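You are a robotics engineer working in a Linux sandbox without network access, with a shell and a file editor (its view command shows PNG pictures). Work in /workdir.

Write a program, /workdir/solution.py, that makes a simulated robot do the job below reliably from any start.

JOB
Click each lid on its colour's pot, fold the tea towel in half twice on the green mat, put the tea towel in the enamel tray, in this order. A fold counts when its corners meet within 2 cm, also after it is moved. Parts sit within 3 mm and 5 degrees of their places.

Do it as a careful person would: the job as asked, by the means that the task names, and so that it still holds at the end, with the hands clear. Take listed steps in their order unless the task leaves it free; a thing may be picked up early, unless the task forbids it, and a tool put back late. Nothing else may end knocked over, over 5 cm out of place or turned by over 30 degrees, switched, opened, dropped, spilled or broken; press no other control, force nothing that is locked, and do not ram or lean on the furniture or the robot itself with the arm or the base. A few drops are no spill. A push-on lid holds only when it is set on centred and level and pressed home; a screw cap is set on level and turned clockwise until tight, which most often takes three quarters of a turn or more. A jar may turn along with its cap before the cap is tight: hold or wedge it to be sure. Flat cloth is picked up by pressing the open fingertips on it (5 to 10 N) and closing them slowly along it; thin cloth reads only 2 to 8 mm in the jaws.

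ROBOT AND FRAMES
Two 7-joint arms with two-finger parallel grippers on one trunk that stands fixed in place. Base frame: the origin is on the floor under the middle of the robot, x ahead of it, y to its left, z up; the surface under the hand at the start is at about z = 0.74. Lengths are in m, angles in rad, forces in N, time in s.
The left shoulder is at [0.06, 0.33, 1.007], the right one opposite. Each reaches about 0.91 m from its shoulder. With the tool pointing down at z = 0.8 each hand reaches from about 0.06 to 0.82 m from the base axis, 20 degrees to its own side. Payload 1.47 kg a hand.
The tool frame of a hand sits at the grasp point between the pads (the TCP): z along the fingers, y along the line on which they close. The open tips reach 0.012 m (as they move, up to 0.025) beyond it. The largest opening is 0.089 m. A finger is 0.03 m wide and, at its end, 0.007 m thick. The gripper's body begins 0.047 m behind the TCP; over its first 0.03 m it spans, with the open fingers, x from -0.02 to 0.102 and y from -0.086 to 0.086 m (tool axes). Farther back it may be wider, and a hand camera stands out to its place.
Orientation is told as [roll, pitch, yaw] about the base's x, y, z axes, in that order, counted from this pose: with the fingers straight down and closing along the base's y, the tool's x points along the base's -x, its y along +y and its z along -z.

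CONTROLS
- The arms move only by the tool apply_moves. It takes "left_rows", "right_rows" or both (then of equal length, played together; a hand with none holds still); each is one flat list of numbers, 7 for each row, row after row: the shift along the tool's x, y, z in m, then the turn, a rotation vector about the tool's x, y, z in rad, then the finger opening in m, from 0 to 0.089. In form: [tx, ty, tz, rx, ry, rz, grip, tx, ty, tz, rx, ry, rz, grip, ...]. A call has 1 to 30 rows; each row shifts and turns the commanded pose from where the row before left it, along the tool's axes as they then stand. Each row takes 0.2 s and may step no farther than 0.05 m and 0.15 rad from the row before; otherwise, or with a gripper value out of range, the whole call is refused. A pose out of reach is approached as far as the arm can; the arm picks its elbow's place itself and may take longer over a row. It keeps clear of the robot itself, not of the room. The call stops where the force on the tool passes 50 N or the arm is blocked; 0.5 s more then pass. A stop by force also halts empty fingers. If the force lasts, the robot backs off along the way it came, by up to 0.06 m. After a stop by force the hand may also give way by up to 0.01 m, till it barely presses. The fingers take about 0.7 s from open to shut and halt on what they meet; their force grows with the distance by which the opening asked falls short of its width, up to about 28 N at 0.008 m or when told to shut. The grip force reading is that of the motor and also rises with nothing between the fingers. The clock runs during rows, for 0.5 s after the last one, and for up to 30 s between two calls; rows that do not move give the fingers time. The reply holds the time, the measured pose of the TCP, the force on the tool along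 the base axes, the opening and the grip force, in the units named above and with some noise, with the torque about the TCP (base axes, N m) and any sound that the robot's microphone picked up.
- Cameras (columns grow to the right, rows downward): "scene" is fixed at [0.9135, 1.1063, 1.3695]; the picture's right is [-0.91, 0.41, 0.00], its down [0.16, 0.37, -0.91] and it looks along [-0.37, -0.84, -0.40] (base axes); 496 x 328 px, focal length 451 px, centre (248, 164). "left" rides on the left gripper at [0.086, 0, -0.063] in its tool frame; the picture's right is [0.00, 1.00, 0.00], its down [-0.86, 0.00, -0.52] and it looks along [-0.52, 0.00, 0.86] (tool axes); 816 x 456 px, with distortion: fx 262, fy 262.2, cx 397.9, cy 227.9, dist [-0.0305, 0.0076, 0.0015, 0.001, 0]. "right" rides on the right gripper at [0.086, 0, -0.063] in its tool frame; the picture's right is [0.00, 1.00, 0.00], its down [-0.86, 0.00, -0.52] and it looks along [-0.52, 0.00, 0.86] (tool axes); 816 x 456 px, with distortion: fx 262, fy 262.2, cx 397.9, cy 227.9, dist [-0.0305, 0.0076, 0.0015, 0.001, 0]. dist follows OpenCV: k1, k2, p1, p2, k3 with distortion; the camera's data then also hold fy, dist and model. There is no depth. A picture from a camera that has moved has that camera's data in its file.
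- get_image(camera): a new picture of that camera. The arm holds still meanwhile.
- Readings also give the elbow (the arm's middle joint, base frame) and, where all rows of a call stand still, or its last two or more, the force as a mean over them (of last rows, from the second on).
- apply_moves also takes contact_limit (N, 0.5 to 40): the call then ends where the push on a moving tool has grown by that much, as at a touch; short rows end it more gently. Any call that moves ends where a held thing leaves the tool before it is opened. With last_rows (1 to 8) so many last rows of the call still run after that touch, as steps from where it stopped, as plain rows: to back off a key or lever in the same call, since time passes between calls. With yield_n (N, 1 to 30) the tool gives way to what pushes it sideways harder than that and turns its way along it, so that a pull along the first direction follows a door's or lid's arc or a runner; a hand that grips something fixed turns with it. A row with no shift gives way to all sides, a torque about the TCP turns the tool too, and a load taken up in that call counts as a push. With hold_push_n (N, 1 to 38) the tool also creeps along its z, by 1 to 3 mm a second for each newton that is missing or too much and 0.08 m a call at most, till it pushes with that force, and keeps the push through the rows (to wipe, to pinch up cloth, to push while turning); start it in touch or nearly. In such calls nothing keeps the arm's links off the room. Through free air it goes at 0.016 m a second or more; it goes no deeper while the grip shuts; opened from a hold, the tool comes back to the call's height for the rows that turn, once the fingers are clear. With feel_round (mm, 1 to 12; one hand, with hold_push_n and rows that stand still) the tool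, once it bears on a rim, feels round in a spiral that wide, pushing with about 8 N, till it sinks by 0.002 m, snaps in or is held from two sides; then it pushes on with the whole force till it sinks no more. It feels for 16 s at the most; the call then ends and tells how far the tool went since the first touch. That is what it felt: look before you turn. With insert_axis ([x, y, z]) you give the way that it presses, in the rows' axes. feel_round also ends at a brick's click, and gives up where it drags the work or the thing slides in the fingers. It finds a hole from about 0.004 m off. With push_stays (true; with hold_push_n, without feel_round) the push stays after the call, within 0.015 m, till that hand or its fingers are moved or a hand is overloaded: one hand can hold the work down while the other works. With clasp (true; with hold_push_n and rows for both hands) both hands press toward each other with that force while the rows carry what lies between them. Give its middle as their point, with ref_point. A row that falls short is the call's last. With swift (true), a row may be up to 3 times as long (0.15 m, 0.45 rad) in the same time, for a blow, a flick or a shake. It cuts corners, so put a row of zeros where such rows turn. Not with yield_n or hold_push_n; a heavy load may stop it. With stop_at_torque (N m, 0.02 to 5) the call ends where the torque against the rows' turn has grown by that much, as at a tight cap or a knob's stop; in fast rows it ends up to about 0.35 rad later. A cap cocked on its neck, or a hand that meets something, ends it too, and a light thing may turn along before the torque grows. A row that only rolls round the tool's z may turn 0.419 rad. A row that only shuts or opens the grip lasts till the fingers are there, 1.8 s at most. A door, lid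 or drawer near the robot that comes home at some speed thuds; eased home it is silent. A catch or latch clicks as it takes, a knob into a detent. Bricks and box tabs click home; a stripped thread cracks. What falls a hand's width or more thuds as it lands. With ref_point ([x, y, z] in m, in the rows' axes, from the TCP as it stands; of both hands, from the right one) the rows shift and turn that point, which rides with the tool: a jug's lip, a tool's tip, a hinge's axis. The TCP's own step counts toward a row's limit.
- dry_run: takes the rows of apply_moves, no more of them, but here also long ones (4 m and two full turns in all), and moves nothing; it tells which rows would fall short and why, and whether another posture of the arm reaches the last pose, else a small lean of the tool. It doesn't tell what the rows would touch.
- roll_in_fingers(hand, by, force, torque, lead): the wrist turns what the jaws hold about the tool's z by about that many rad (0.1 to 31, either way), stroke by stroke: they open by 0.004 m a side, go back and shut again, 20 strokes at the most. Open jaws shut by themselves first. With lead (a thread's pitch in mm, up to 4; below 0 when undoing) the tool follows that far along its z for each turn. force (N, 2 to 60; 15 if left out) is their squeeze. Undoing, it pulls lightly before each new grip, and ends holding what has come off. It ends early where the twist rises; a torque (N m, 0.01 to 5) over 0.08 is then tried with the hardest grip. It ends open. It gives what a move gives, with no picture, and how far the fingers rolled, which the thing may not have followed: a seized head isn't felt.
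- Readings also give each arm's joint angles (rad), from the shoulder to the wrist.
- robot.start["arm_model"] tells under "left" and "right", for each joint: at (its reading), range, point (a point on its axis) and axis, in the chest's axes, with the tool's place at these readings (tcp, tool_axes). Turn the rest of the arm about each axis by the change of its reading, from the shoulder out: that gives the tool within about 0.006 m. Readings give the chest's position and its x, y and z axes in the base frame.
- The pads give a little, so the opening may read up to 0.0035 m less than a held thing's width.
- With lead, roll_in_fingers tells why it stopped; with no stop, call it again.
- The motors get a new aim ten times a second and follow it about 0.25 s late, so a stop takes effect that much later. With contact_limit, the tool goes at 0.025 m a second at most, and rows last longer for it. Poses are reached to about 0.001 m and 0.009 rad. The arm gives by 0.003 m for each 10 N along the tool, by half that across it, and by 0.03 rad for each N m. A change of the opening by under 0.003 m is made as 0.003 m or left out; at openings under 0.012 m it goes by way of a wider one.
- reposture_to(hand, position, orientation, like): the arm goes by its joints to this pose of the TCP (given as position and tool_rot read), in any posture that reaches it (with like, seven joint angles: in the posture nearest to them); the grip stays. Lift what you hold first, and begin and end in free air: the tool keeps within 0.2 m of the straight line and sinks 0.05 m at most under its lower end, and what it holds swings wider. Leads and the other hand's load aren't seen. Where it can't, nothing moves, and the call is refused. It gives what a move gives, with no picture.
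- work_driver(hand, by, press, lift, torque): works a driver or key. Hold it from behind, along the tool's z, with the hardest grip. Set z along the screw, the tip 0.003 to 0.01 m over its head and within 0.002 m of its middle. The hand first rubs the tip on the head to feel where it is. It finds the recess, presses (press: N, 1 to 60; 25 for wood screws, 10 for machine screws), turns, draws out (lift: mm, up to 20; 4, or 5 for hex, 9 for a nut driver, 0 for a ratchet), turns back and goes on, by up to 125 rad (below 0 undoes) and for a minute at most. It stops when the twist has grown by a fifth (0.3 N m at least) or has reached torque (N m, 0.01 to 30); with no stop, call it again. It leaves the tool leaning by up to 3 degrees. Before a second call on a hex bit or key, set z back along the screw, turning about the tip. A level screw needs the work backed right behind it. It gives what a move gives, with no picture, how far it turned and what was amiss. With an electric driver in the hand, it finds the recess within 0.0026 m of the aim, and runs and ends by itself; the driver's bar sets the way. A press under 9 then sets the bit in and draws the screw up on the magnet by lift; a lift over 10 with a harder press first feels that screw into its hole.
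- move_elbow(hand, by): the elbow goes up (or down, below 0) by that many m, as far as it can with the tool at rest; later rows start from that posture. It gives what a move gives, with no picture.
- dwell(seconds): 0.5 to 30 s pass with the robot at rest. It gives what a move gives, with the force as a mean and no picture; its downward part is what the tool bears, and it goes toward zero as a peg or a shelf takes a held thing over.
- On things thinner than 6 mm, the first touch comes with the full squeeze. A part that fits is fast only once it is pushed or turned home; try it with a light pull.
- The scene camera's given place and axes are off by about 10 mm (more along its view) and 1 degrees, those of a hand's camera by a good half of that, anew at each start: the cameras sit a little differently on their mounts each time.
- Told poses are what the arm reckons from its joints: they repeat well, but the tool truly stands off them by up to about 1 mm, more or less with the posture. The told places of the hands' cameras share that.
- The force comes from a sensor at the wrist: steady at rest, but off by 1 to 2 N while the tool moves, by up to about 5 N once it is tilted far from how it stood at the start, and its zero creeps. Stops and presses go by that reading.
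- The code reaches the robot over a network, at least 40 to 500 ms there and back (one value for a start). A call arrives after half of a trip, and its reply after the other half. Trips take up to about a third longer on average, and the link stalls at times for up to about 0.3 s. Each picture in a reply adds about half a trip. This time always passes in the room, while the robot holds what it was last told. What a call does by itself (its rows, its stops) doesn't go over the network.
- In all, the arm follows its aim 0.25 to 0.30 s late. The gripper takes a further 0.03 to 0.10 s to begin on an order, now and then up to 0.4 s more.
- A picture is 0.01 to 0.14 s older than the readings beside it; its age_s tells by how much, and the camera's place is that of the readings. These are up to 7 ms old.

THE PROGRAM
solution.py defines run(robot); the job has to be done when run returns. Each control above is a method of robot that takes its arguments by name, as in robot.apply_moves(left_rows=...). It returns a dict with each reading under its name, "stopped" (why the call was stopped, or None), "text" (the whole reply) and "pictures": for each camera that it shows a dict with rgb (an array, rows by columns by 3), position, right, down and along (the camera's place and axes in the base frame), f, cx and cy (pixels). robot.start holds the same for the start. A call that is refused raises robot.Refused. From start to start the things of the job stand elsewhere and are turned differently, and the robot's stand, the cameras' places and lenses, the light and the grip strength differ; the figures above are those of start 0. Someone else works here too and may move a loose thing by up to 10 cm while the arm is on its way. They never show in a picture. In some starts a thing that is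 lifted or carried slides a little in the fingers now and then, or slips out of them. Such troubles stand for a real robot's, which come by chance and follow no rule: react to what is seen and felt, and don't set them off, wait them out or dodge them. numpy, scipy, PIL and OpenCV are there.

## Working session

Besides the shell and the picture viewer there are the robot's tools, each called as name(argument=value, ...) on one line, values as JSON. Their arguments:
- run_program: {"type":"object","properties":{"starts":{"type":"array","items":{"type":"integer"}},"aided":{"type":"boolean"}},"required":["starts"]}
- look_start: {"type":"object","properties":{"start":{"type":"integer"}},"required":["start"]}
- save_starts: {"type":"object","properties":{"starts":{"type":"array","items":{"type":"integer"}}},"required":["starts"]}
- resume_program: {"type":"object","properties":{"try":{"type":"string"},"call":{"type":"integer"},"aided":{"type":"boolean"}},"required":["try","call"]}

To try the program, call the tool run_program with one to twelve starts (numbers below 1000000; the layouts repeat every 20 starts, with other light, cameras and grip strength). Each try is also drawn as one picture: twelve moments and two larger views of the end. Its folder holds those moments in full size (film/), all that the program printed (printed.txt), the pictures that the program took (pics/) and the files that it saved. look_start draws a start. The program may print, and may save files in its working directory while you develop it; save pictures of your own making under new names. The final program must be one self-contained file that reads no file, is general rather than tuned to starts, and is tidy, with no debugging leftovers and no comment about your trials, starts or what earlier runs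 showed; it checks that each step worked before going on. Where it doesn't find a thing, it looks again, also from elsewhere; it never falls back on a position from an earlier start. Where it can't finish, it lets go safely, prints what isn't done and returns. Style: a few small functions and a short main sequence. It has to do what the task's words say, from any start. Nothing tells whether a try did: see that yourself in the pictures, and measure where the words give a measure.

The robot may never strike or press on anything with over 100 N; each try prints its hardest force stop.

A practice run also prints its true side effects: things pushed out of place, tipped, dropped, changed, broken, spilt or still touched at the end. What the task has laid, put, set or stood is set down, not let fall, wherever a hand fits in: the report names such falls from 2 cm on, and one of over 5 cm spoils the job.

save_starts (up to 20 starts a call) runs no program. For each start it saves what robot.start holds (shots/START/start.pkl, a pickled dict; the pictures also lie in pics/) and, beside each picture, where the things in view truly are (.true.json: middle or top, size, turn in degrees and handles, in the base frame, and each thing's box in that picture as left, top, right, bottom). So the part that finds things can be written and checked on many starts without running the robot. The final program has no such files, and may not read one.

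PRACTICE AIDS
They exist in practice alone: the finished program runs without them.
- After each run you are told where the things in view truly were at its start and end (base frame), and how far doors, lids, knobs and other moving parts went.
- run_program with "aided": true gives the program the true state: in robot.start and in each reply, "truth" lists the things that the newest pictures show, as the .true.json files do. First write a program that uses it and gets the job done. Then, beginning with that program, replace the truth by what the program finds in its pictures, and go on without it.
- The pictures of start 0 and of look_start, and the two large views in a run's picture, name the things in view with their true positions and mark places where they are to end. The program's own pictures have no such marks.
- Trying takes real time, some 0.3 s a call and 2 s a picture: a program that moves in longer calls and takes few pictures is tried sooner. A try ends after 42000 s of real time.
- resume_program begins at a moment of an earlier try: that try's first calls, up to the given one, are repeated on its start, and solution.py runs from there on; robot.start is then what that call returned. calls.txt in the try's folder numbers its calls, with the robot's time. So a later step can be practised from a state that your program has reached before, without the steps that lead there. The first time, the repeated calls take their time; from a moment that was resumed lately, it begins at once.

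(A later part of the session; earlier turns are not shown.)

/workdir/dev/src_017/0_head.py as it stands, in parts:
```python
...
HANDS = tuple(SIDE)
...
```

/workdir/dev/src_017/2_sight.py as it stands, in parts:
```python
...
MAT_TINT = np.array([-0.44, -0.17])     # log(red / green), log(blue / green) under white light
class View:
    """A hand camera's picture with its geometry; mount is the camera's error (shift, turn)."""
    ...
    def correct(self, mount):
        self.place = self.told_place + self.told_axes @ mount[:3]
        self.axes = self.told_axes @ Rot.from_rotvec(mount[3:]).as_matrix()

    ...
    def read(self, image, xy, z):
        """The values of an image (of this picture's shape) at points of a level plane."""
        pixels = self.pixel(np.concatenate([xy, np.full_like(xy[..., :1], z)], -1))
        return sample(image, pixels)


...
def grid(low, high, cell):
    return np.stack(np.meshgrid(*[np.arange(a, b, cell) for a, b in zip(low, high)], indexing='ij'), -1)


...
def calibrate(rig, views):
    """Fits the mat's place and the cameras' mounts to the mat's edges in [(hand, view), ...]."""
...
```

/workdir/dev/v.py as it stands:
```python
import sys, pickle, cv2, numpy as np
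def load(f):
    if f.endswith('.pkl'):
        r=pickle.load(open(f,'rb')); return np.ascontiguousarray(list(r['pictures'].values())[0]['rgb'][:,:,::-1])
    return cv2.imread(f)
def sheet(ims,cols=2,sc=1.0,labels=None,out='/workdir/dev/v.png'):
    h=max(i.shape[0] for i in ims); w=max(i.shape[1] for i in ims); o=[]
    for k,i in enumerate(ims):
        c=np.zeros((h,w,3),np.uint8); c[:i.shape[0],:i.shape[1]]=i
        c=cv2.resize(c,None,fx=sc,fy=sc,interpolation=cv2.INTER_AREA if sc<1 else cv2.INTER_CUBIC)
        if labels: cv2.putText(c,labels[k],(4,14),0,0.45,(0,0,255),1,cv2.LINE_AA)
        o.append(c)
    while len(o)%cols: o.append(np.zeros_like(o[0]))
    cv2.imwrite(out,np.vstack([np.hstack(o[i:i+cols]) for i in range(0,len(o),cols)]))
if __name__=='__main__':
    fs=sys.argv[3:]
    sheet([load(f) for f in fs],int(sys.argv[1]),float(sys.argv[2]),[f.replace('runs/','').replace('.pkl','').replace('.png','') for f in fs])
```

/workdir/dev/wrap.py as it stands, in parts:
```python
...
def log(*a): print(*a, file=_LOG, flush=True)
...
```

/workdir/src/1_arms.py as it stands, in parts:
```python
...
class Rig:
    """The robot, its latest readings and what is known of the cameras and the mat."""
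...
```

View /workdir/dev/v.png

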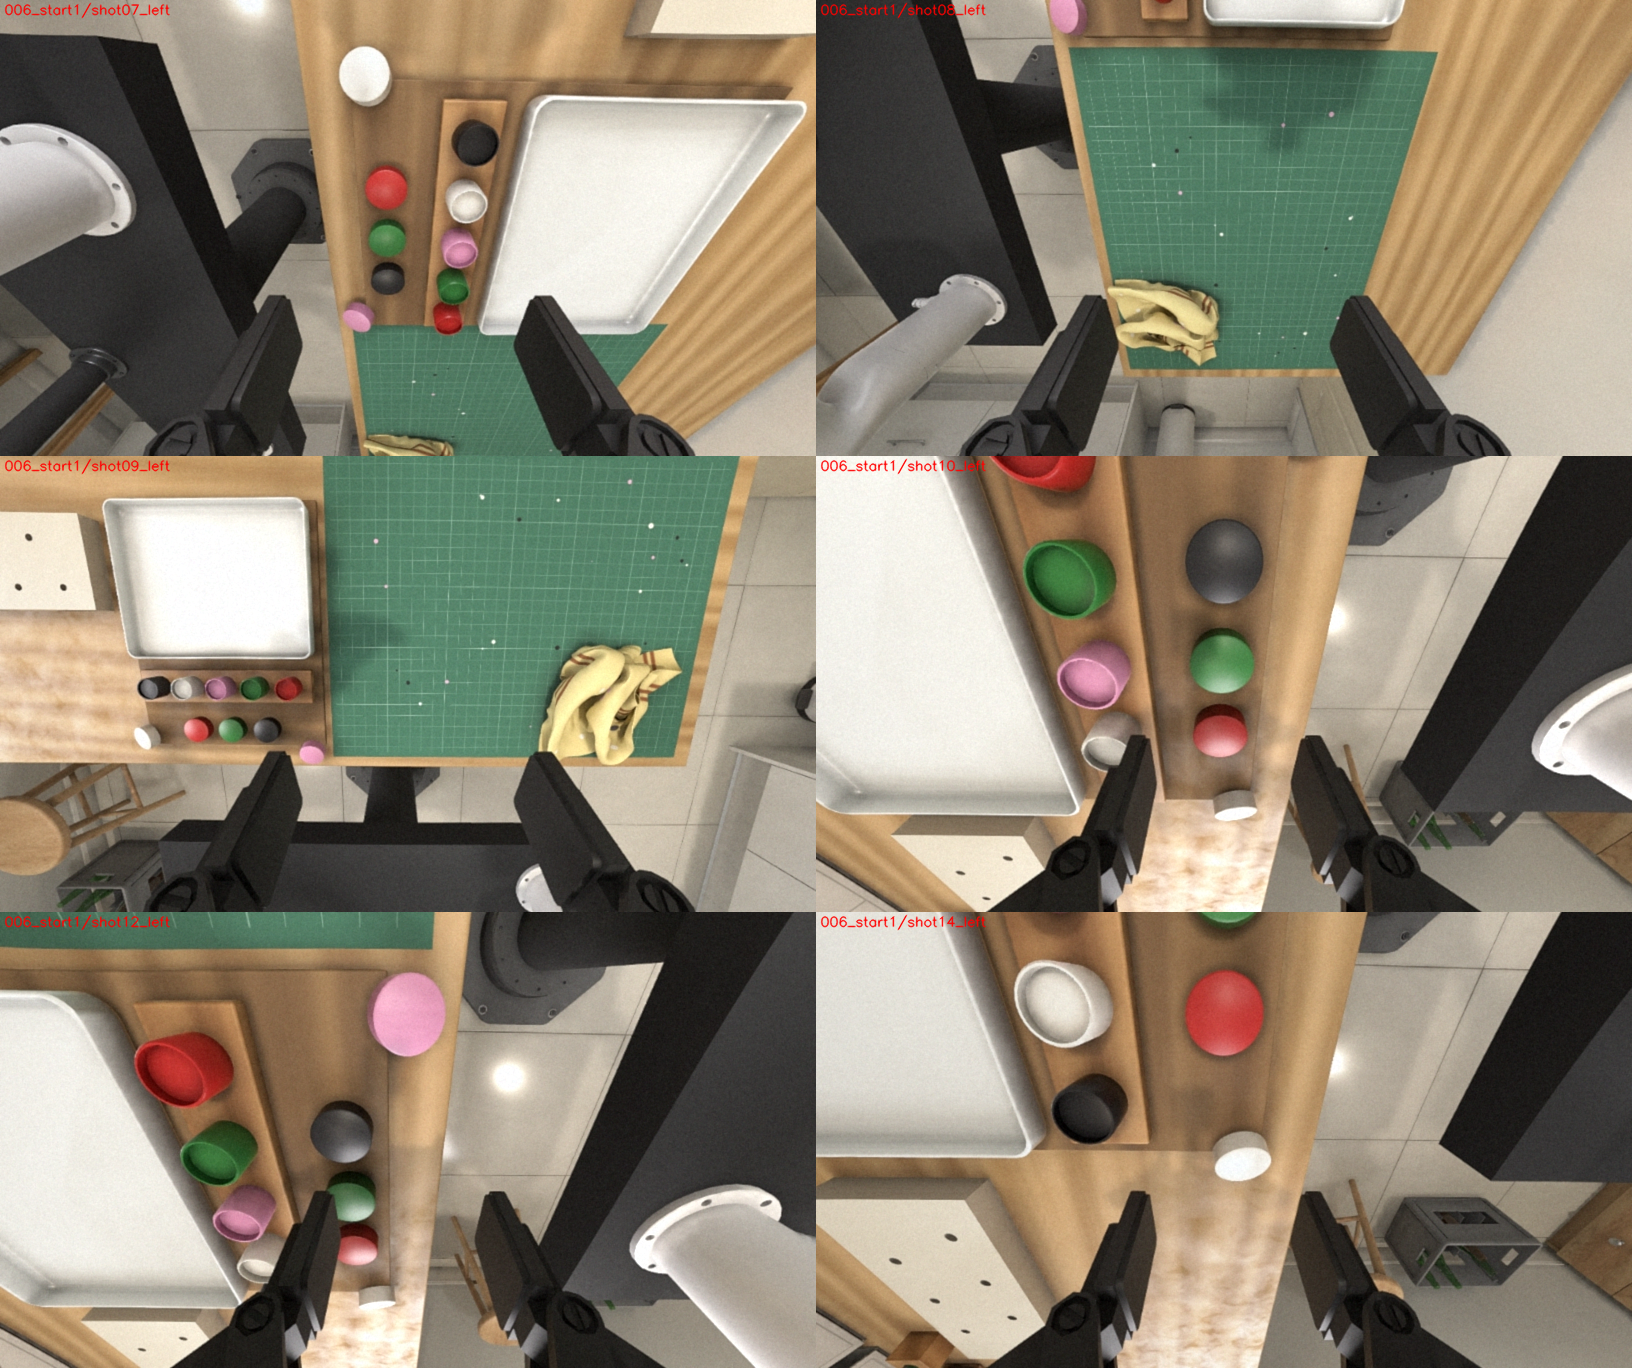

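```bash
cd /workdir; ls runs/017_start0/*.pkl | head -9; python3 dev/v.py 3 0.66 runs/017_start{0,1,7,9,14,17}/shot003_left.pkl runs/017_start{0,1,7,9,14,17}/shot005_left.pkl runs/006_start3/shot07_left.pkl runs/005_start13/shot05_left.pkl runs/003_start{4,6,12,18}/shot05_left.pkl 2>&1 | tail -1; ls runs/003_start4/*.pkl runs/004_start5/*.pkl | head -20
```

```text
runs/017_start0/shot001_left.pkl
runs/017_start0/shot002_right.pkl
runs/017_start0/shot003_left.pkl
runs/017_start0/shot004_right.pkl
runs/017_start0/shot005_left.pkl
runs/017_start0/shot006_right.pkl
runs/017_start0/shot007_left.pkl
runs/017_start0/shot008_right.pkl
runs/017_start0/shot009_right.pkl
FileNotFoundError: [Errno 2] No such file or directory: 'runs/005_start13/shot05_left.pkl'
runs/003_start4/shot01_right.pkl
runs/003_start4/shot02_left.pkl
runs/003_start4/shot03_left.pkl
runs/003_start4/shot04_left.pkl
runs/004_start5/shot01_right.pkl
runs/004_start5/shot02_right.pkl
runs/004_start5/shot03_left.pkl
runs/004_start5/shot04_left.pkl
runs/004_start5/shot05_left.pkl
runs/004_start5/shot06_scene.pkl
runs/004_start5/shot07_right.pkl
runs/004_start5/shot08_right.pkl
runs/004_start5/shot09_right.pkl
runs/004_start5/shot10_scene.pkl
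runs/004_start5/shot11_right.pkl
runs/004_start5/shot12_left.pkl
runs/004_start5/shot13_right.pkl
```

View /workdir/dev/v.png

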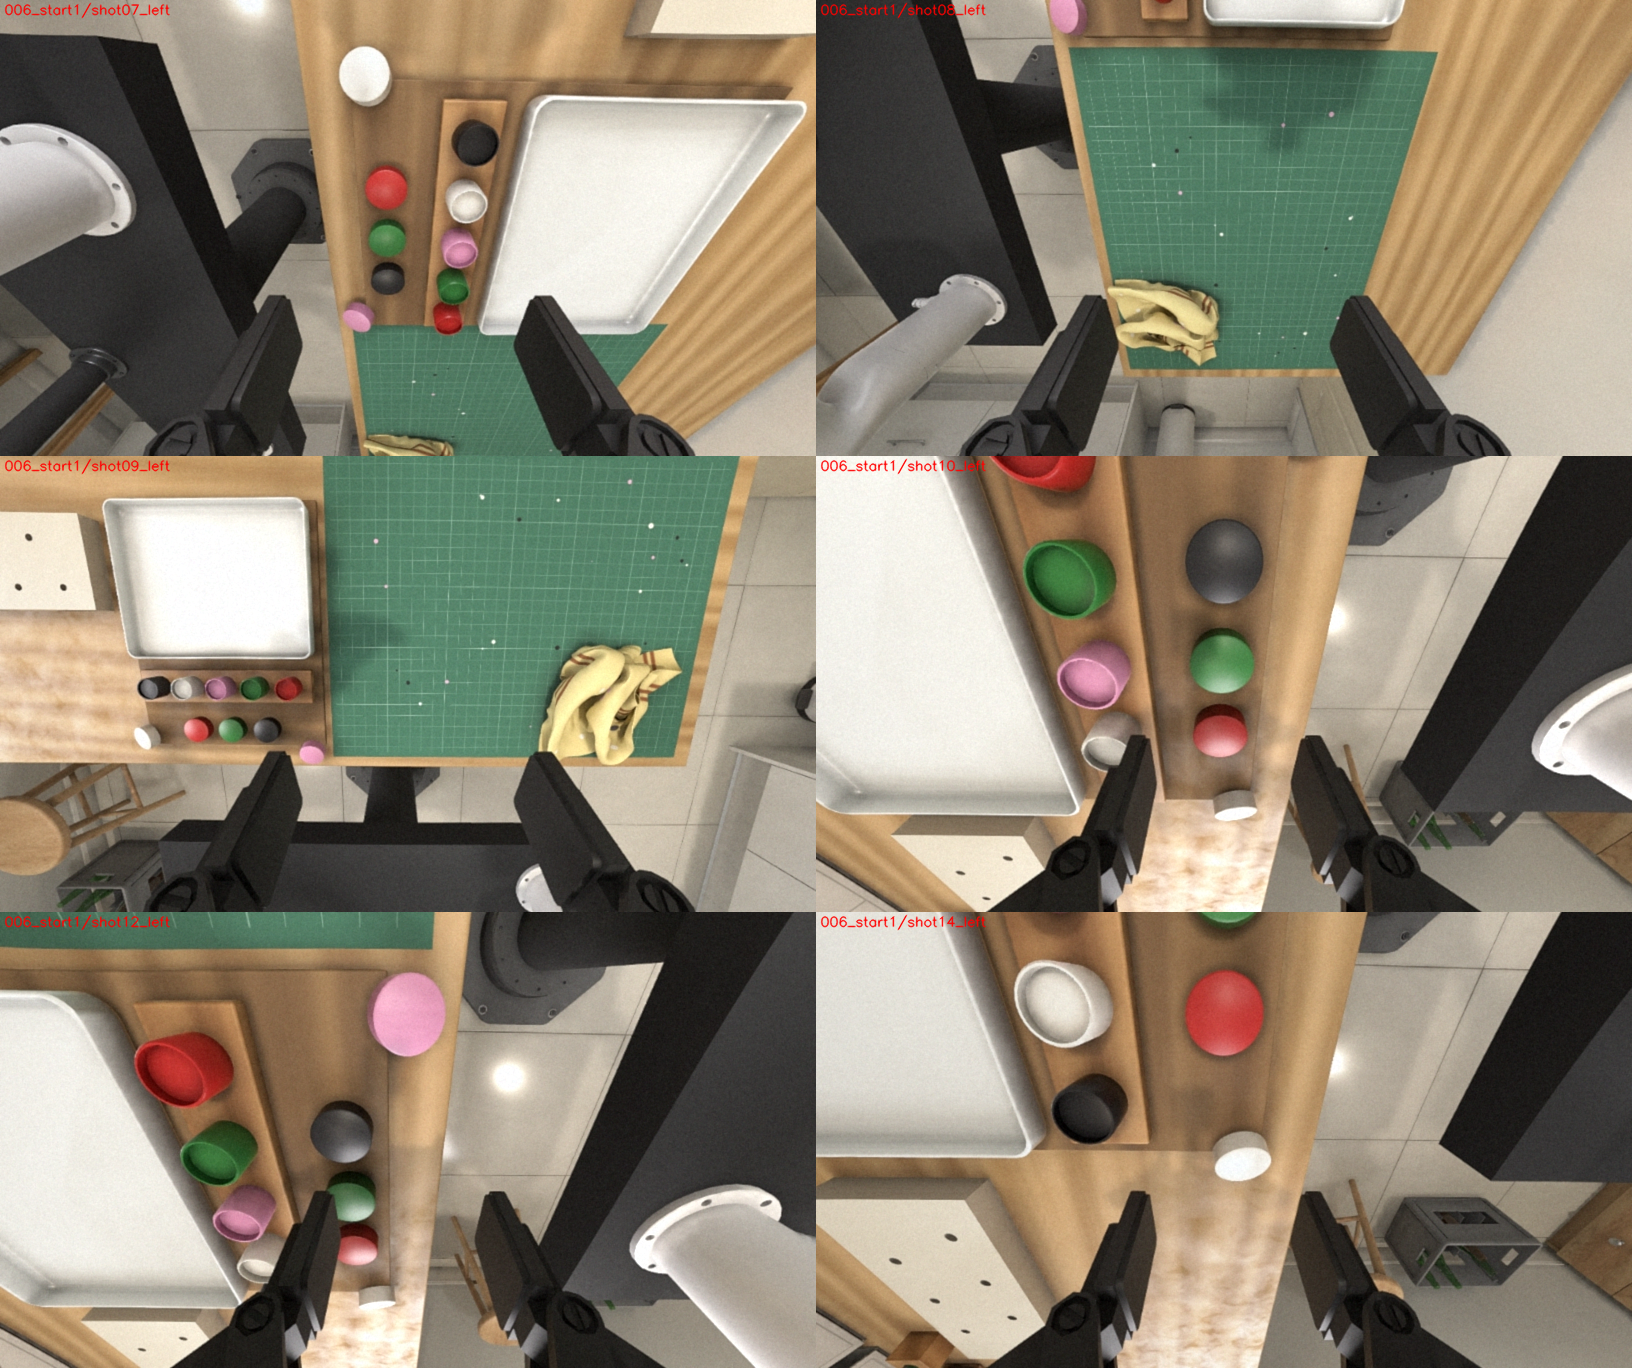

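```bash
cd /workdir; python3 dev/v.py 3 0.66 runs/017_start{0,1,7,9,14,17}/shot003_left.pkl runs/017_start{0,1,7,9,14,17}/shot005_left.pkl runs/006_start3/shot07_left.pkl runs/004_start5/shot04_left.pkl runs/003_start{4,6,12,18}/shot04_left.pkl && echo ok
```

```text
ok
```

View /workdir/dev/v.png

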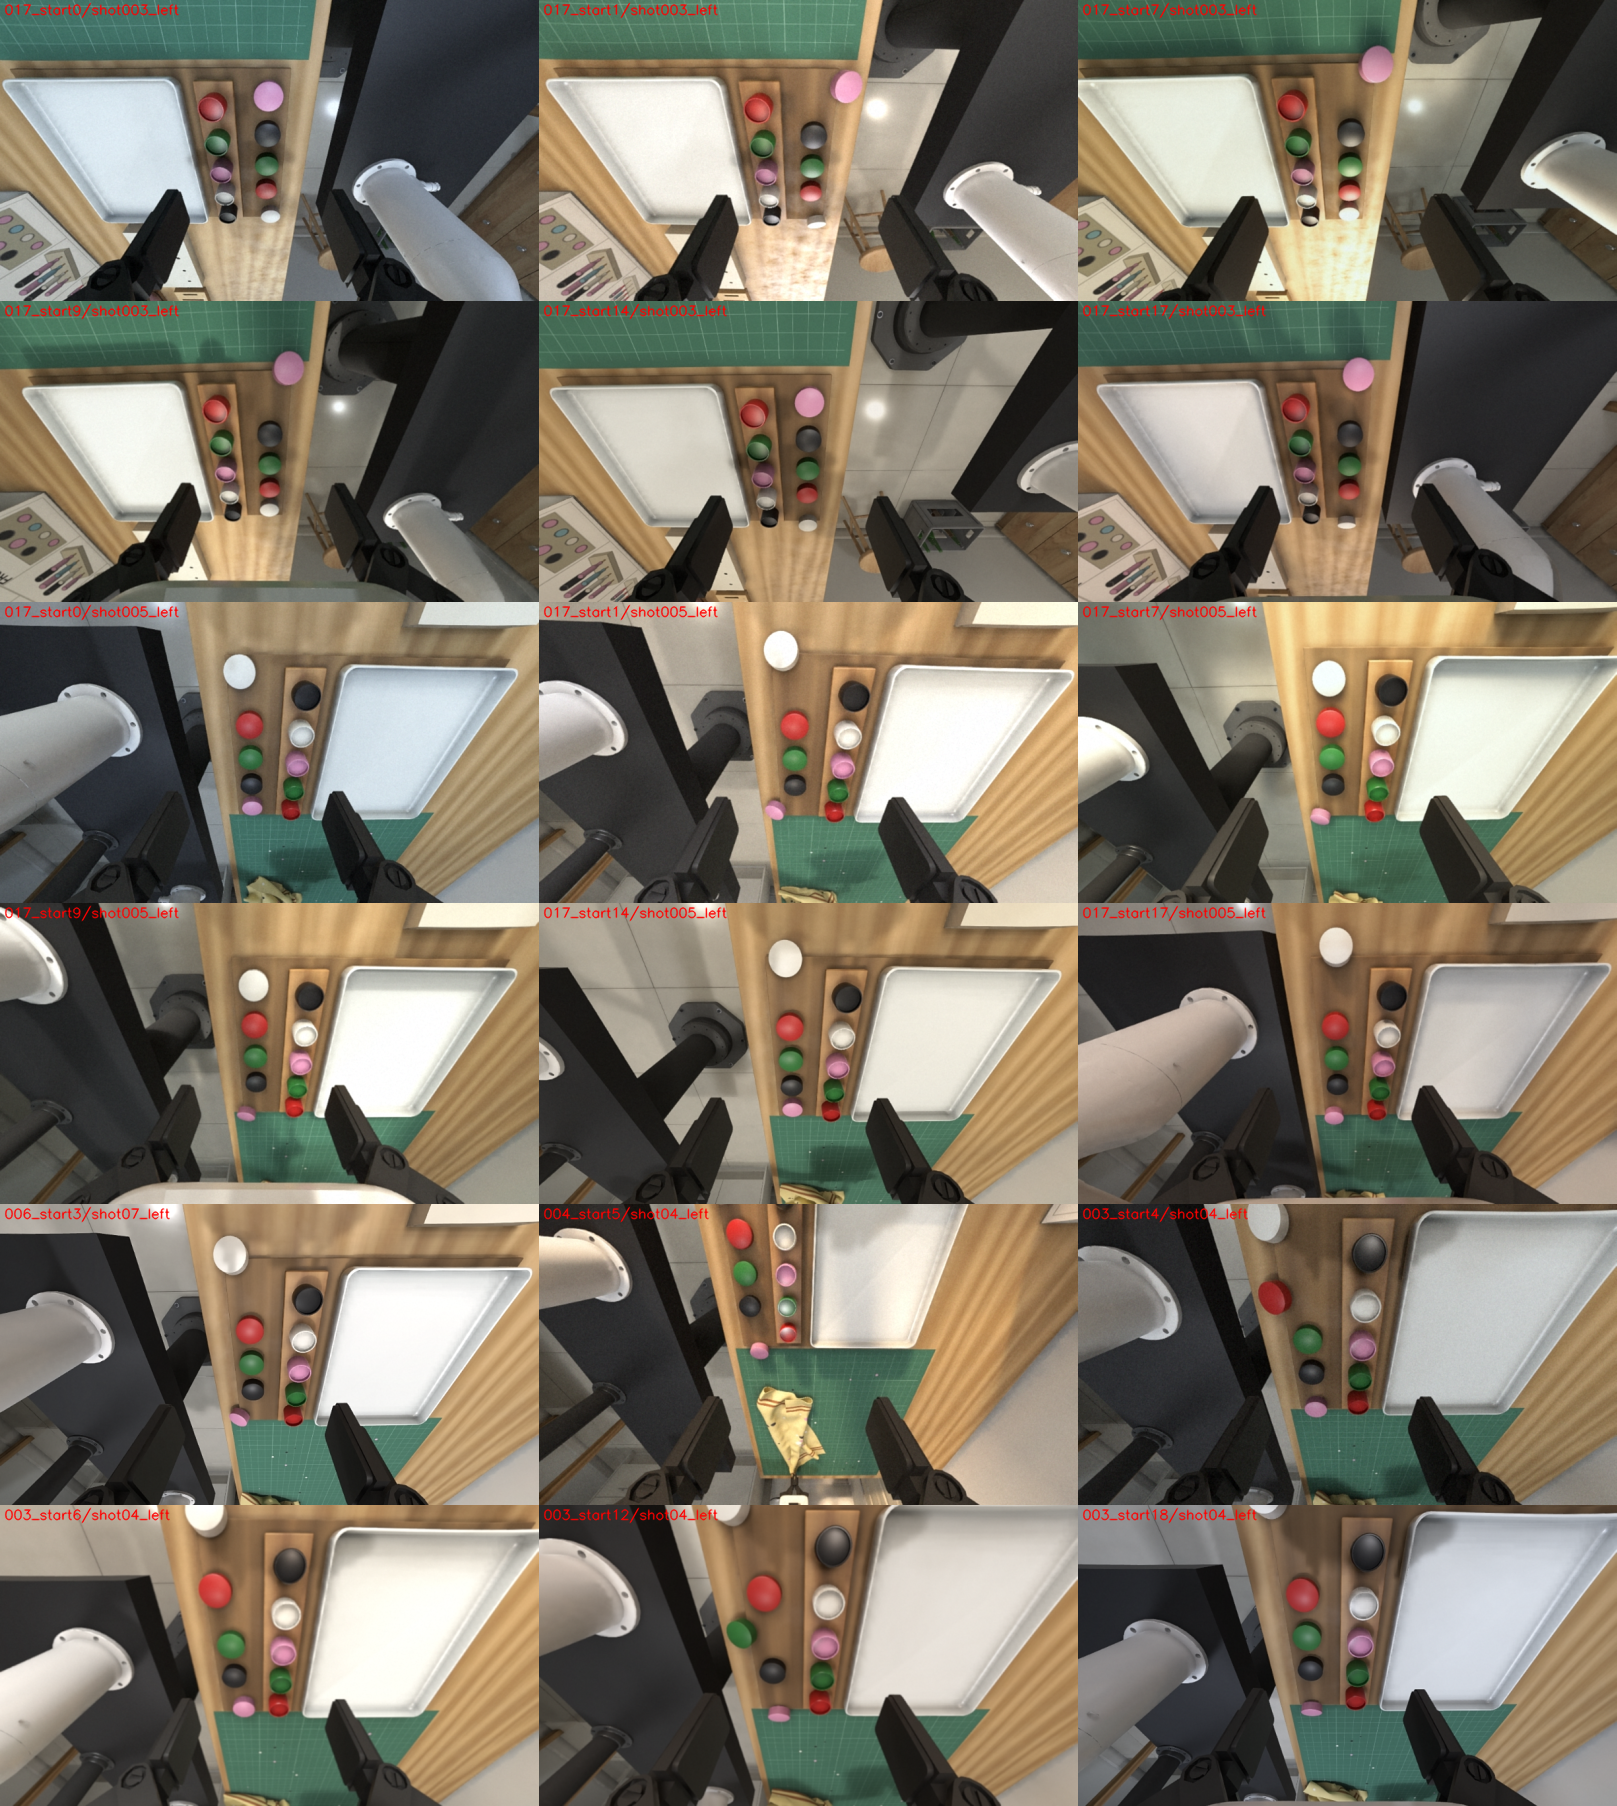

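```bash
cd /workdir; python3 - <<'E'
import json,glob,numpy as np
for s in range(20):
    L={}
    for f in glob.glob(f'shots/{s}/pics/*.true.json'):
        T=json.load(open(f)); T=T if isinstance(T,list) else T.get('things',T)
        for t in T:
            if t['name']=='pot lid': L[tuple(t['centre'])]=t['tilt']
            if t['name']=='green mat': mat=np.array(t['top'])
    print(s,mat[:2],[ '%d,%d,%d t%d r%d'%(*np.round(1e3*(np.array(c)-[mat[0],mat[1]+0.49,0.74])),t,1e3*np.hypot(c[0]-0.06,c[1]-0.33)) for c,t in sorted(L.items(),key=lambda a:a[0][1])])
E
grep -E "LID|RESULT|snap|short" runs/005_start17/log.txt | cut -c1-150; cat dev/kin.py | head -60
```

```text
0 [ 0.5  -0.22] ['-193,-123,17 t0 r307', '-193,-61,17 t0 r275', '-193,0,17 t0 r254', '-193,62,17 t0 r247', '-204,139,17 t0 r248']
1 [ 0.6  -0.22] ['-236,-137,14 t18 r362', '-193,-62,17 t0 r367', '-193,0,17 t0 r352', '-193,62,17 t0 r347', '-210,161,14 t20 r345']
2 [ 0.5  -0.27] ['-193,-123,17 t0 r339', '-193,-61,17 t0 r300', '-193,0,17 t0 r270', '-193,62,17 t0 r251', '-217,156,14 t19 r227']
3 [ 0.55 -0.22] ['-226,-142,15 t21 r332', '-193,-61,17 t0 r320', '-193,0,17 t0 r303', '-193,62,17 t0 r297', '-213,163,14 t18 r295']
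4 [ 0.5  -0.22] ['-192,-145,17 t0 r321', '-193,-61,17 t0 r275', '-193,0,17 t0 r254', '-232,61,15 t22 r208', '-224,145,15 t20 r232']
5 [ 0.55 -0.17] ['-186,-170,14 t19 r353', '-193,-62,17 t0 r305', '-193,0,17 t0 r297', '-193,62,17 t0 r301', '-218,125,17 t0 r295']
6 [ 0.5  -0.12] ['-180,-138,17 t0 r277', '-193,-62,17 t0 r247', '-193,0,17 t0 r250', '-207,81,17 t0 r262', '-208,164,15 t21 r308']
7 [ 0.65 -0.17] ['-224,-157,13 t17 r402', '-193,-61,17 t0 r403', '-193,0,17 t0 r397', '-193,62,17 t0 r400', '-193,123,17 t0 r412']
8 [ 0.5  -0.22] ['-225,-160,13 t16 r307', '-193,-62,17 t0 r275', '-193,0,17 t0 r254', '-218,61,17 t0 r222', '-193,123,17 t0 r254']
9 [ 0.6  -0.32] ['-218,-161,14 t17 r454', '-193,-61,17 t0 r411', '-193,0,17 t0 r382', '-193,62,17 t0 r360', '-193,123,17 t0 r348']
10 [ 0.65 -0.17] ['-233,-143,14 t18 r388', '-193,-61,17 t0 r403', '-193,0,17 t0 r397', '-193,62,17 t0 r400', '-230,150,14 t17 r386']
11 [ 0.55 -0.12] ['-232,-140,15 t21 r276', '-193,-61,17 t0 r297', '-193,0,17 t0 r299', '-193,62,17 t0 r314', '-235,126,14 t18 r304']
12 [ 0.5  -0.22] ['-190,-170,14 t19 r339', '-193,-62,17 t0 r275', '-234,5,14 t19 r213', '-193,62,17 t0 r247', '-223,156,14 t17 r237']
13 [ 0.5  -0.22] ['-193,-123,17 t0 r307', '-193,-62,17 t0 r275', '-193,0,17 t0 r254', '-193,62,17 t0 r247', '-193,123,17 t0 r254']
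14 [ 0.75 -0.17] ['-193,-123,17 t0 r514', '-193,-61,17 t0 r502', '-193,0,17 t0 r497', '-193,62,17 t0 r499', '-196,157,17 t0 r515']
15 [ 0.55 -0.22] ['-184,-156,17 t0 r374', '-177,-77,17 t0 r341', '-193,0,17 t0 r303', '-193,62,17 t0 r297', '-234,145,14 t17 r269']
16 [ 0.55 -0.17] ['-193,-123,17 t0 r325', '-193,-61,17 t0 r305', '-193,0,17 t0 r297', '-193,62,17 t0 r301', '-218,153,14 t20 r307']
17 [ 0.45 -0.22] ['-203,-153,17 t0 r283', '-193,-62,17 t0 r231', '-193,0,17 t0 r205', '-193,62,17 t0 r197', '-189,170,14 t19 r229']
18 [ 0.5  -0.12] ['-200,-167,15 t22 r271', '-193,-62,17 t0 r247', '-193,0,17 t0 r250', '-193,62,17 t0 r267', '-223,167,13 t14 r299']
19 [ 0.5  -0.22] ['-200,-170,14 t18 r332', '-193,-61,17 t0 r275', '-193,0,17 t0 r254', '-193,62,17 t0 r247', '-193,123,17 t0 r254']
LID 0 off [0. 0.]
apply_moves t=31.6 real 8.5 l [0.335, 0.269, 0.787, 1.567, -0.0, -0.0] F[-8.2, 0.8, 23.6] gap 0.0415 27.6 q[1.0, -0.3, -0.9, 2.9, -0.5, 0.5, -1.0]  he
4, -0.0002, 1.0]] | heard: snap
RESULT [([0.0, 0.0, 0.788], 0)]
LID 1 off [0.0015 0.    ]
RESULT [([0.004, 0.0, 0.793], 14)]
LID 2 off [0.0025 0.    ]
RESULT [([0.001, -0.001, 0.789], 0)]
LID 3 off [0.0035 0.    ]
RESULT [([0.002, -0.002, 0.789], 0)]
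import numpy as np, pickle
from scipy.spatial.transform import Rotation as Rot
DOWN = np.diag([-1.0, 1.0, -1.0])
M = pickle.load(open('/workdir/shots/0/start.pkl','rb'))['arm_model']
CH = np.array([0,0,1.007])
def rod(a,t):
    K=np.array([[0,-a[2],a[1]],[a[2],0,-a[0]],[-a[1],a[0],0]])
    return np.eye(3)+np.sin(t)*K+(1-np.cos(t))*K@K
def fk(h,q):
    m=M[h]; R=np.eye(3); t=np.zeros(3); P=[];A=[]
    for p,a,q0,qi in zip(m['point'],m['axis'],m['at'],q):
        p=np.array(p);a=np.array(a)/np.linalg.norm(a)
        P.append(R@p+t+CH);A.append(R@a)
        r=rod(a,qi-q0); t=t+R@(p-r@p); R=R@r
    return R@np.array(m['tcp'])+t+CH, R@np.array(m['tool_axes']).T, np.array(P), np.array(A)
def ik(h,p,R,q=None,it=150):
    m=M[h]; lo,hi=np.array(m['range']).T
    s=1 if h=='right' else -1
    if q is None:
        az=np.arctan2(p[1]+0.33*s,p[0]-0.06)
        q=np.array([s*az,0.3,0,1.6,0,1.3,0.])
    q=np.array(q,float)
    for i in range(it):
        t,T,P,A=fk(h,q)
        e=np.r_[p-t,0.3*Rot.from_matrix(R@T.T).as_rotvec()]
        J=np.vstack([np.cross(A,t-P).T,0.3*A.T])
        Ji=J.T@np.linalg.inv(J@J.T+1e-4*np.eye(6))
        dq=Ji@e
        if i<it-20:
            n=np.zeros(7); n[2]=-0.1*q[2]; dq+=(np.eye(7)-Ji@J)@n
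        dq*=min(1,0.3/np.abs(dq).max())
        q=np.clip(q+dq,lo,hi)
    return q,np.linalg.norm(e)
def rot(yaw=0,pitch=0,roll=0):
    return Rot.from_euler('xyz',[roll,pitch,yaw]).as_matrix()@DOWN
if __name__=='__main__':
    np.set_printoptions(precision=3,suppress=True)
    for h in ('left','right'):
        t,T,P,A=fk(h,np.zeros(7)); print(h,t,T,P,A,sep='\n')
    for r in (0.2,0.25,0.3,0.5,0.65,0.7,0.72,0.75,0.78,0.8,0.85):
      for tilt in (0,0.2,0.4,0.6):
        q,e=ik('right',np.array([0.06+r,-0.33,0.76]),rot(np.pi,tilt))
        print(r,tilt,q,round(e,4))
```

```bash
cd /workdir; cat dev/sl.py; cat > dev/l0.py <<'E'
import sys,glob,pickle,time,os; sys.path.insert(0,'/workdir/dev')
import numpy as np
for f in sorted(glob.glob('/workdir/src/[0-6]_*.py')): exec(compile(open(f).read(),f,'exec'))
np.set_printoptions(precision=2,suppress=True,linewidth=220,sign=' ')
class R0:
    def __init__(s,st): s.start=st
def load(d,n,ncal):
    s=int(d.split('start')[1]); st=pickle.load(open(f'/workdir/shots/{s}/start.pkl','rb'))
    rig=Rig(R0(st)); V=[(h,View(st['pictures'][h],np.zeros(6))) for h in HANDS]; TT=[]
    for f in sorted(glob.glob(f'/workdir/runs/{d}/shot*.pkl'))[:n]:
        r=pickle.load(open(f,'rb')); h=f.split('_')[-1][:-4]
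        if h=='scene': continue
        V.append((h,View(r['pictures'][h],np.zeros(6)))); TT+=r['truth']
    calibrate(rig,V[:ncal+2])
    for h,v in V: v.correct(rig.mount[h])
    mat=np.array([t for t in TT if t['name']=='green mat'][0]['top'])
    L={tuple(t['centre']):t['tilt'] for t in TT if t['name']=='pot lid'}
    L=dict(zip(('pink','black','green','red','white'),sorted(L.items(),key=lambda a:a[0][1])))
    P={c:mat[:2]+[-0.115,0.49+k*0.055] for c,k in zip(('pink','black','green','red','white'),(0,2,-1,-2,1))}
    return rig,V,mat,L,P
E
cat > dev/l1.py <<'E'
exec(open('/workdir/dev/l0.py').read())
for d,n,nc,idx in [('006_start%d'%s,14,9,(8,11,13,15)) for s in (0,1,3,9,14,17)]+[('017_start7',8,8,(4,6))]:
    rig,V,mat,L,P=load(d,n,nc)
    print(d,(rig.mat-mat[:2])*1e3,rig.mount['left']*1e3)
    raw=lambda v:np.log((cv2.GaussianBlur(v.rgb.astype(np.float32),(0,0),0.8)[...,::2]+4)/(v.light[...,None]+4))
    print('  mat',[ (np.median(raw(v)[v.mat],0).round(2).tolist(),int(np.median(v.light[v.mat])),v.mat.sum()//1000) for h,v in V if h=='left' and v.mat.sum()>2000])
    cast=np.median(np.concatenate([raw(v)[v.mat] for h,v in V[:nc+2] if h=='left']),0)-MAT_TINT
    for i in idx[:2]:
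        v=V[i][1]; t=raw(v)-cast; o=''
        for c in L:
            for xy,z in((np.array(L[c][0][:2]),0.763),(P[c],0.785)):
                g=grid(xy-0.01,xy+0.01,0.002); a=v.read(t,g,z).reshape(-1,2); l=v.read(v.light,g,z)
                o+=' %s %5.2f %5.2f %3d |'%(c[0],*np.median(a,0),np.median(l))
        for xy in ([-0.157,0.49],[-0.24,0.49],[-0.16,0.68]):
            g=grid(mat[:2]+xy-0.005,mat[:2]+xy+0.005,0.002); o+=' W %5.2f %5.2f %3d'%(*np.median(v.read(t,g,0.745).reshape(-1,2),0),np.median(v.read(v.light,g,0.745)))
        print('  ',i,o)
E
python3 dev/l1.py
```

```text
import sys,re
for d in sys.argv[1:]:
    print('==',d); L=open(d+'/log.txt').read().split('\n'); on=False
    for l in L:
        if l.startswith('ROUND'): on=True; print(l[:62]); continue
        if not on: continue
        m=re.findall(r'([lr]) \[([^\]]*)\] F\[([^\]]*)\] gap (\S+) (\S+)',l)
        if m and any(float(x[3])<0.012 for x in m):
            print('  ',l.split()[1],' | '.join('%s %s F%s g%.1f %s'%(h,' '.join(('%.3f' if i<3 else '%.1f')%float(v) for i,v in enumerate(p.split(','))),F.replace(' ',''),float(g)*1e3,gf) for h,p,F,g,gf in m), ('STOP '+l.split('stopped')[1][:70]) if 'stopped' in l and 'as much as' not in l else '')
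006_start0 [ 0.72 -0.04] [ 3.67 -1.37 -1.37 -6.52 16.93 -6.46]
  mat [([-0.5099999904632568, -0.09000000357627869], 100, np.int64(79)), ([-0.5, -0.09000000357627869], 106, np.int64(62)), ([-0.5099999904632568, -0.09000000357627869], 115, np.int64(42)), ([-0.5099999904632568, -0.09000000357627869], 110, np.int64(55)), ([-0.5, -0.07999999821186066], 115, np.int64(17)), ([-0.5099999904632568, -0.09000000357627869], 108, np.int64(81)), ([-0.5099999904632568, -0.09000000357627869], 100, np.int64(98)), ([-0.7799999713897705, -0.5699999928474426], 95, np.int64(4)), ([-0.49000000953674316, -0.09000000357627869], 100, np.int64(3)), ([-0.5899999737739563, -0.41999998688697815], 122, np.int64(3))]
   8  p  0.35  0.17 156 | p  0.40  0.18 137 | b  0.00  0.03  61 | b  0.01  0.02  44 | g -0.49 -0.44 128 | g -0.76 -0.68 105 | r  0.91 -0.01  79 | r  1.40 -0.04  38 | w  0.03 -0.06 246 | w  0.03 -0.07 221 | W  0.25 -0.30  91 W  0.20 -0.31 141 W  0.20 -0.32 157
   11  p  0.00  0.00   0 | p  0.39  0.18 136 | b  0.01  0.01  57 | b  0.08 -0.11  32 | g -0.42 -0.44 130 | g -0.71 -0.64 104 | r  0.66 -0.08  85 | r  0.00  0.00   0 | w  0.04 -0.08 230 | w  0.05 -0.09 176 | W  0.24 -0.31  90 W  0.20 -0.32 137 W  0.18 -0.28 167
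006_start1 [-0.13 -0.06] [-5.86 -2.16  2.03 -2.24 11.61 -6.32]
  mat [([-0.4000000059604645, -0.20999999344348907], 110, np.int64(62)), ([-0.4000000059604645, -0.20999999344348907], 132, np.int64(49)), ([-0.4000000059604645, -0.20999999344348907], 126, np.int64(42)), ([-0.4000000059604645, -0.20000000298023224], 137, np.int64(52)), ([-0.38999998569488525, -0.20999999344348907], 120, np.int64(19)), ([-0.4000000059604645, -0.20999999344348907], 122, np.int64(81)), ([-0.4000000059604645, -0.20999999344348907], 133, np.int64(99)), ([-0.38999998569488525, -0.20999999344348907], 112, np.int64(14))]
   8  p  0.32  0.19 153 | p  0.37  0.22 137 | b  0.00 -0.01  60 | b  0.01 -0.00  42 | g -0.52 -0.48 130 | g -0.72 -0.65 107 | r  0.93 -0.04  75 | r  1.30 -0.07  42 | w -0.03  0.01 242 | w -0.00 -0.03 221 | W  0.23 -0.29  93 W  0.18 -0.32 136 W  0.16 -0.28 159
   11  p  0.00  0.00   0 | p  0.36  0.21 150 | b  0.00  0.00  68 | b  0.02 -0.08  36 | g -0.47 -0.43 144 | g -0.67 -0.61 118 | r  0.61  0.02  97 | r  0.00  0.00   0 | w -0.04  0.03 253 | w  0.00 -0.03 190 | W  0.22 -0.26 102 W  0.17 -0.28 157 W  0.11 -0.15 192
006_start3 [ 3.22 -0.79] [ 5.82 -3.91  4.81  2.51 -2.06  7.59]
  mat [([-0.4399999976158142, -0.1599999964237213], 96, np.int64(70)), ([-0.4399999976158142, -0.1599999964237213], 105, np.int64(59)), ([-0.4399999976158142, -0.1599999964237213], 116, np.int64(46)), ([-0.4399999976158142, -0.1599999964237213], 108, np.int64(54)), ([-0.41999998688697815, -0.15000000596046448], 126, np.int64(16)), ([-0.4300000071525574, -0.15000000596046448], 124, np.int64(83)), ([-0.4399999976158142, -0.15000000596046448], 117, np.int64(102)), ([-0.4300000071525574, -0.15000000596046448], 114, np.int64(20))]
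   8  p  0.35  0.19 151 | p  0.38  0.20 149 | b  0.00  0.01  71 | b  0.01  0.00  55 | g -0.42 -0.39 128 | g -0.71 -0.64 111 | r  0.82 -0.01  85 | r  1.33 -0.06  44 | w  0.03 -0.06 207 | w  0.02 -0.05 235 | W  0.23 -0.29  91 W  0.18 -0.28 142 W  0.20 -0.31 138
   11  p  0.00  0.00   0 | p  0.38  0.19 136 | b  0.01  0.00  50 | b  0.12 -0.17  27 | g -0.52 -0.50 115 | g -0.68 -0.62 106 | r  0.85 -0.05  54 | r  0.00  0.00   0 | w  0.04 -0.07 182 | w  0.04 -0.07 122 | W  0.23 -0.31  82 W  0.20 -0.33 129 W  0.20 -0.32 125
006_start9 [-0.65 -0.04] [  1.46   1.72  -8.85 -10.87  -5.08   0.35]
  mat [([-0.4399999976158142, -0.20000000298023224], 99, np.int64(75)), ([-0.4399999976158142, -0.20999999344348907], 110, np.int64(41)), ([-0.4399999976158142, -0.20999999344348907], 110, np.int64(42)), ([-0.4399999976158142, -0.20999999344348907], 119, np.int64(52)), ([-0.4300000071525574, -0.1899999976158142], 119, np.int64(14)), ([-0.4399999976158142, -0.20000000298023224], 123, np.int64(68)), ([-0.4399999976158142, -0.20000000298023224], 107, np.int64(93)), ([-0.4399999976158142, -0.20000000298023224], 91, np.int64(36))]
   8  p  0.35  0.22 132 | p  0.39  0.21 162 | b -0.01  0.02  58 | b  0.03  0.01  48 | g -0.49 -0.43 126 | g -0.75 -0.69 128 | r  0.91 -0.02  77 | r  1.42 -0.08  47 | w  0.01 -0.03 251 | w  0.00 -0.01 253 | W  0.24 -0.31 102 W  0.19 -0.28 125 W  0.19 -0.33 177
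   11  p  0.00  0.00   0 | p  0.39  0.21 136 | b  0.00  0.01  41 | b  0.03 -0.09  26 | g -0.47 -0.44 106 | g -0.70 -0.64 108 | r  0.78 -0.02  67 | r  0.36  0.00   2 | w  0.02 -0.04 203 | w  0.03 -0.06 198 | W  0.24 -0.31  87 W  0.20 -0.29 104 W  0.19 -0.31 164
006_start14 [ 0.55  0.01] [ -0.47  -5.81  -2.74 -11.25  12.22   1.5 ]
  mat [([-0.4000000059604645, -0.2199999988079071], 119, np.int64(30)), ([-0.4099999964237213, -0.20999999344348907], 117, np.int64(28)), ([-0.41999998688697815, -0.2199999988079071], 109, np.int64(44)), ([-0.4099999964237213, -0.2199999988079071], 117, np.int64(54)), ([-0.4000000059604645, -0.20999999344348907], 119, np.int64(16)), ([-0.4099999964237213, -0.20999999344348907], 113, np.int64(62)), ([-0.41999998688697815, -0.2199999988079071], 102, np.int64(96)), ([-0.4000000059604645, -0.20999999344348907], 99, np.int64(6))]
   8  p  0.33  0.19 157 | p  0.38  0.21 140 | b  0.00  0.01  62 | b  0.02 -0.01  46 | g -0.49 -0.45 130 | g -0.72 -0.65 107 | r  0.82 -0.02  85 | r  1.33 -0.06  41 | w  0.00 -0.02 243 | w  0.01 -0.04 223 | W  0.23 -0.30  91 W  0.18 -0.29 142 W  0.18 -0.32 138
   11  p  0.00  0.00   0 | p  0.37  0.20 150 | b  0.01  0.00  63 | b  0.03 -0.07  35 | g -0.50 -0.48 141 | g -0.67 -0.61 118 | r  0.73 -0.04  75 | r  0.00  0.00   0 | w  0.02 -0.04 220 | w  0.03 -0.07 171 | W  0.23 -0.29 101 W  0.18 -0.32 157 W  0.18 -0.29 143
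006_start17 [-1.81  2.16] [-1.27  3.54 -2.24  4.4  -7.52 13.56]
  mat [([-0.3799999952316284, -0.1899999976158142], 79, np.int64(7)), ([-0.38999998569488525, -0.20000000298023224], 91, np.int64(65)), ([-0.4099999964237213, -0.1599999964237213], 94, np.int64(44)), ([-0.4000000059604645, -0.1899999976158142], 88, np.int64(45)), ([-0.38999998569488525, -0.18000000715255737], 98, np.int64(17)), ([-0.4000000059604645, -0.1899999976158142], 106, np.int64(77)), ([-0.4000000059604645, -0.1899999976158142], 106, np.int64(96)), ([-0.4000000059604645, -0.1599999964237213], 102, np.int64(33))]
   8  p  0.35  0.20 131 | p  0.41  0.23 106 | b -0.02  0.04  44 | b -0.00  0.03  32 | g -0.55 -0.48 109 | g -0.76 -0.68  80 | r  0.97 -0.01  62 | r  1.44 -0.07  29 | w  0.01 -0.05 222 | w  0.01 -0.05 180 | W  0.25 -0.32  77 W  0.21 -0.32 120 W  0.20 -0.35 128
   11  p  0.00  0.00   0 | p  0.40  0.22 113 | b -0.02  0.03  47 | b  0.06 -0.11  25 | g -0.54 -0.50 110 | g -0.73 -0.65  87 | r  0.83 -0.05  61 | r  0.00  0.00   0 | w  0.01 -0.05 220 | w  0.03 -0.07 160 | W  0.26 -0.33  79 W  0.21 -0.35 123 W  0.18 -0.29 141
017_start7 [ 1.71 -0.76] [-2.13 -1.91 12.68 -8.59  5.6  15.31]
  mat [([-0.4300000071525574, -0.25], 106, np.int64(52)), ([-0.4300000071525574, -0.25], 103, np.int64(45)), ([-0.4399999976158142, -0.23000000417232513], 100, np.int64(39)), ([-0.4099999964237213, -0.23999999463558197], 107, np.int64(19)), ([-0.4399999976158142, -0.23999999463558197], 101, np.int64(97))]
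   4  p  0.33  0.20 144 | p  0.30  0.14 147 | b  0.04 -0.03  87 | b  0.05 -0.04 153 | g -0.23 -0.30 163 | g -0.38 -0.38 112 | r  0.34 -0.04 161 | r  0.86 -0.02  67 | w -0.04  0.06 242 | w -0.02  0.00 232 | W  0.24 -0.31 105 W  0.16 -0.25 180 W  0.03 -0.17 223
   6  p  0.33  0.20 145 | p  0.39  0.22 148 | b -0.01  0.04  58 | b  0.03  0.01  43 | g -0.62 -0.56 151 | g -0.77 -0.71 112 | r  1.02 -0.01  83 | r  1.44 -0.09  38 | w -0.04  0.07 254 | w -0.01 -0.01 243 | W  0.25 -0.34 113 W  0.20 -0.34 173 W  0.13 -0.29 211
```

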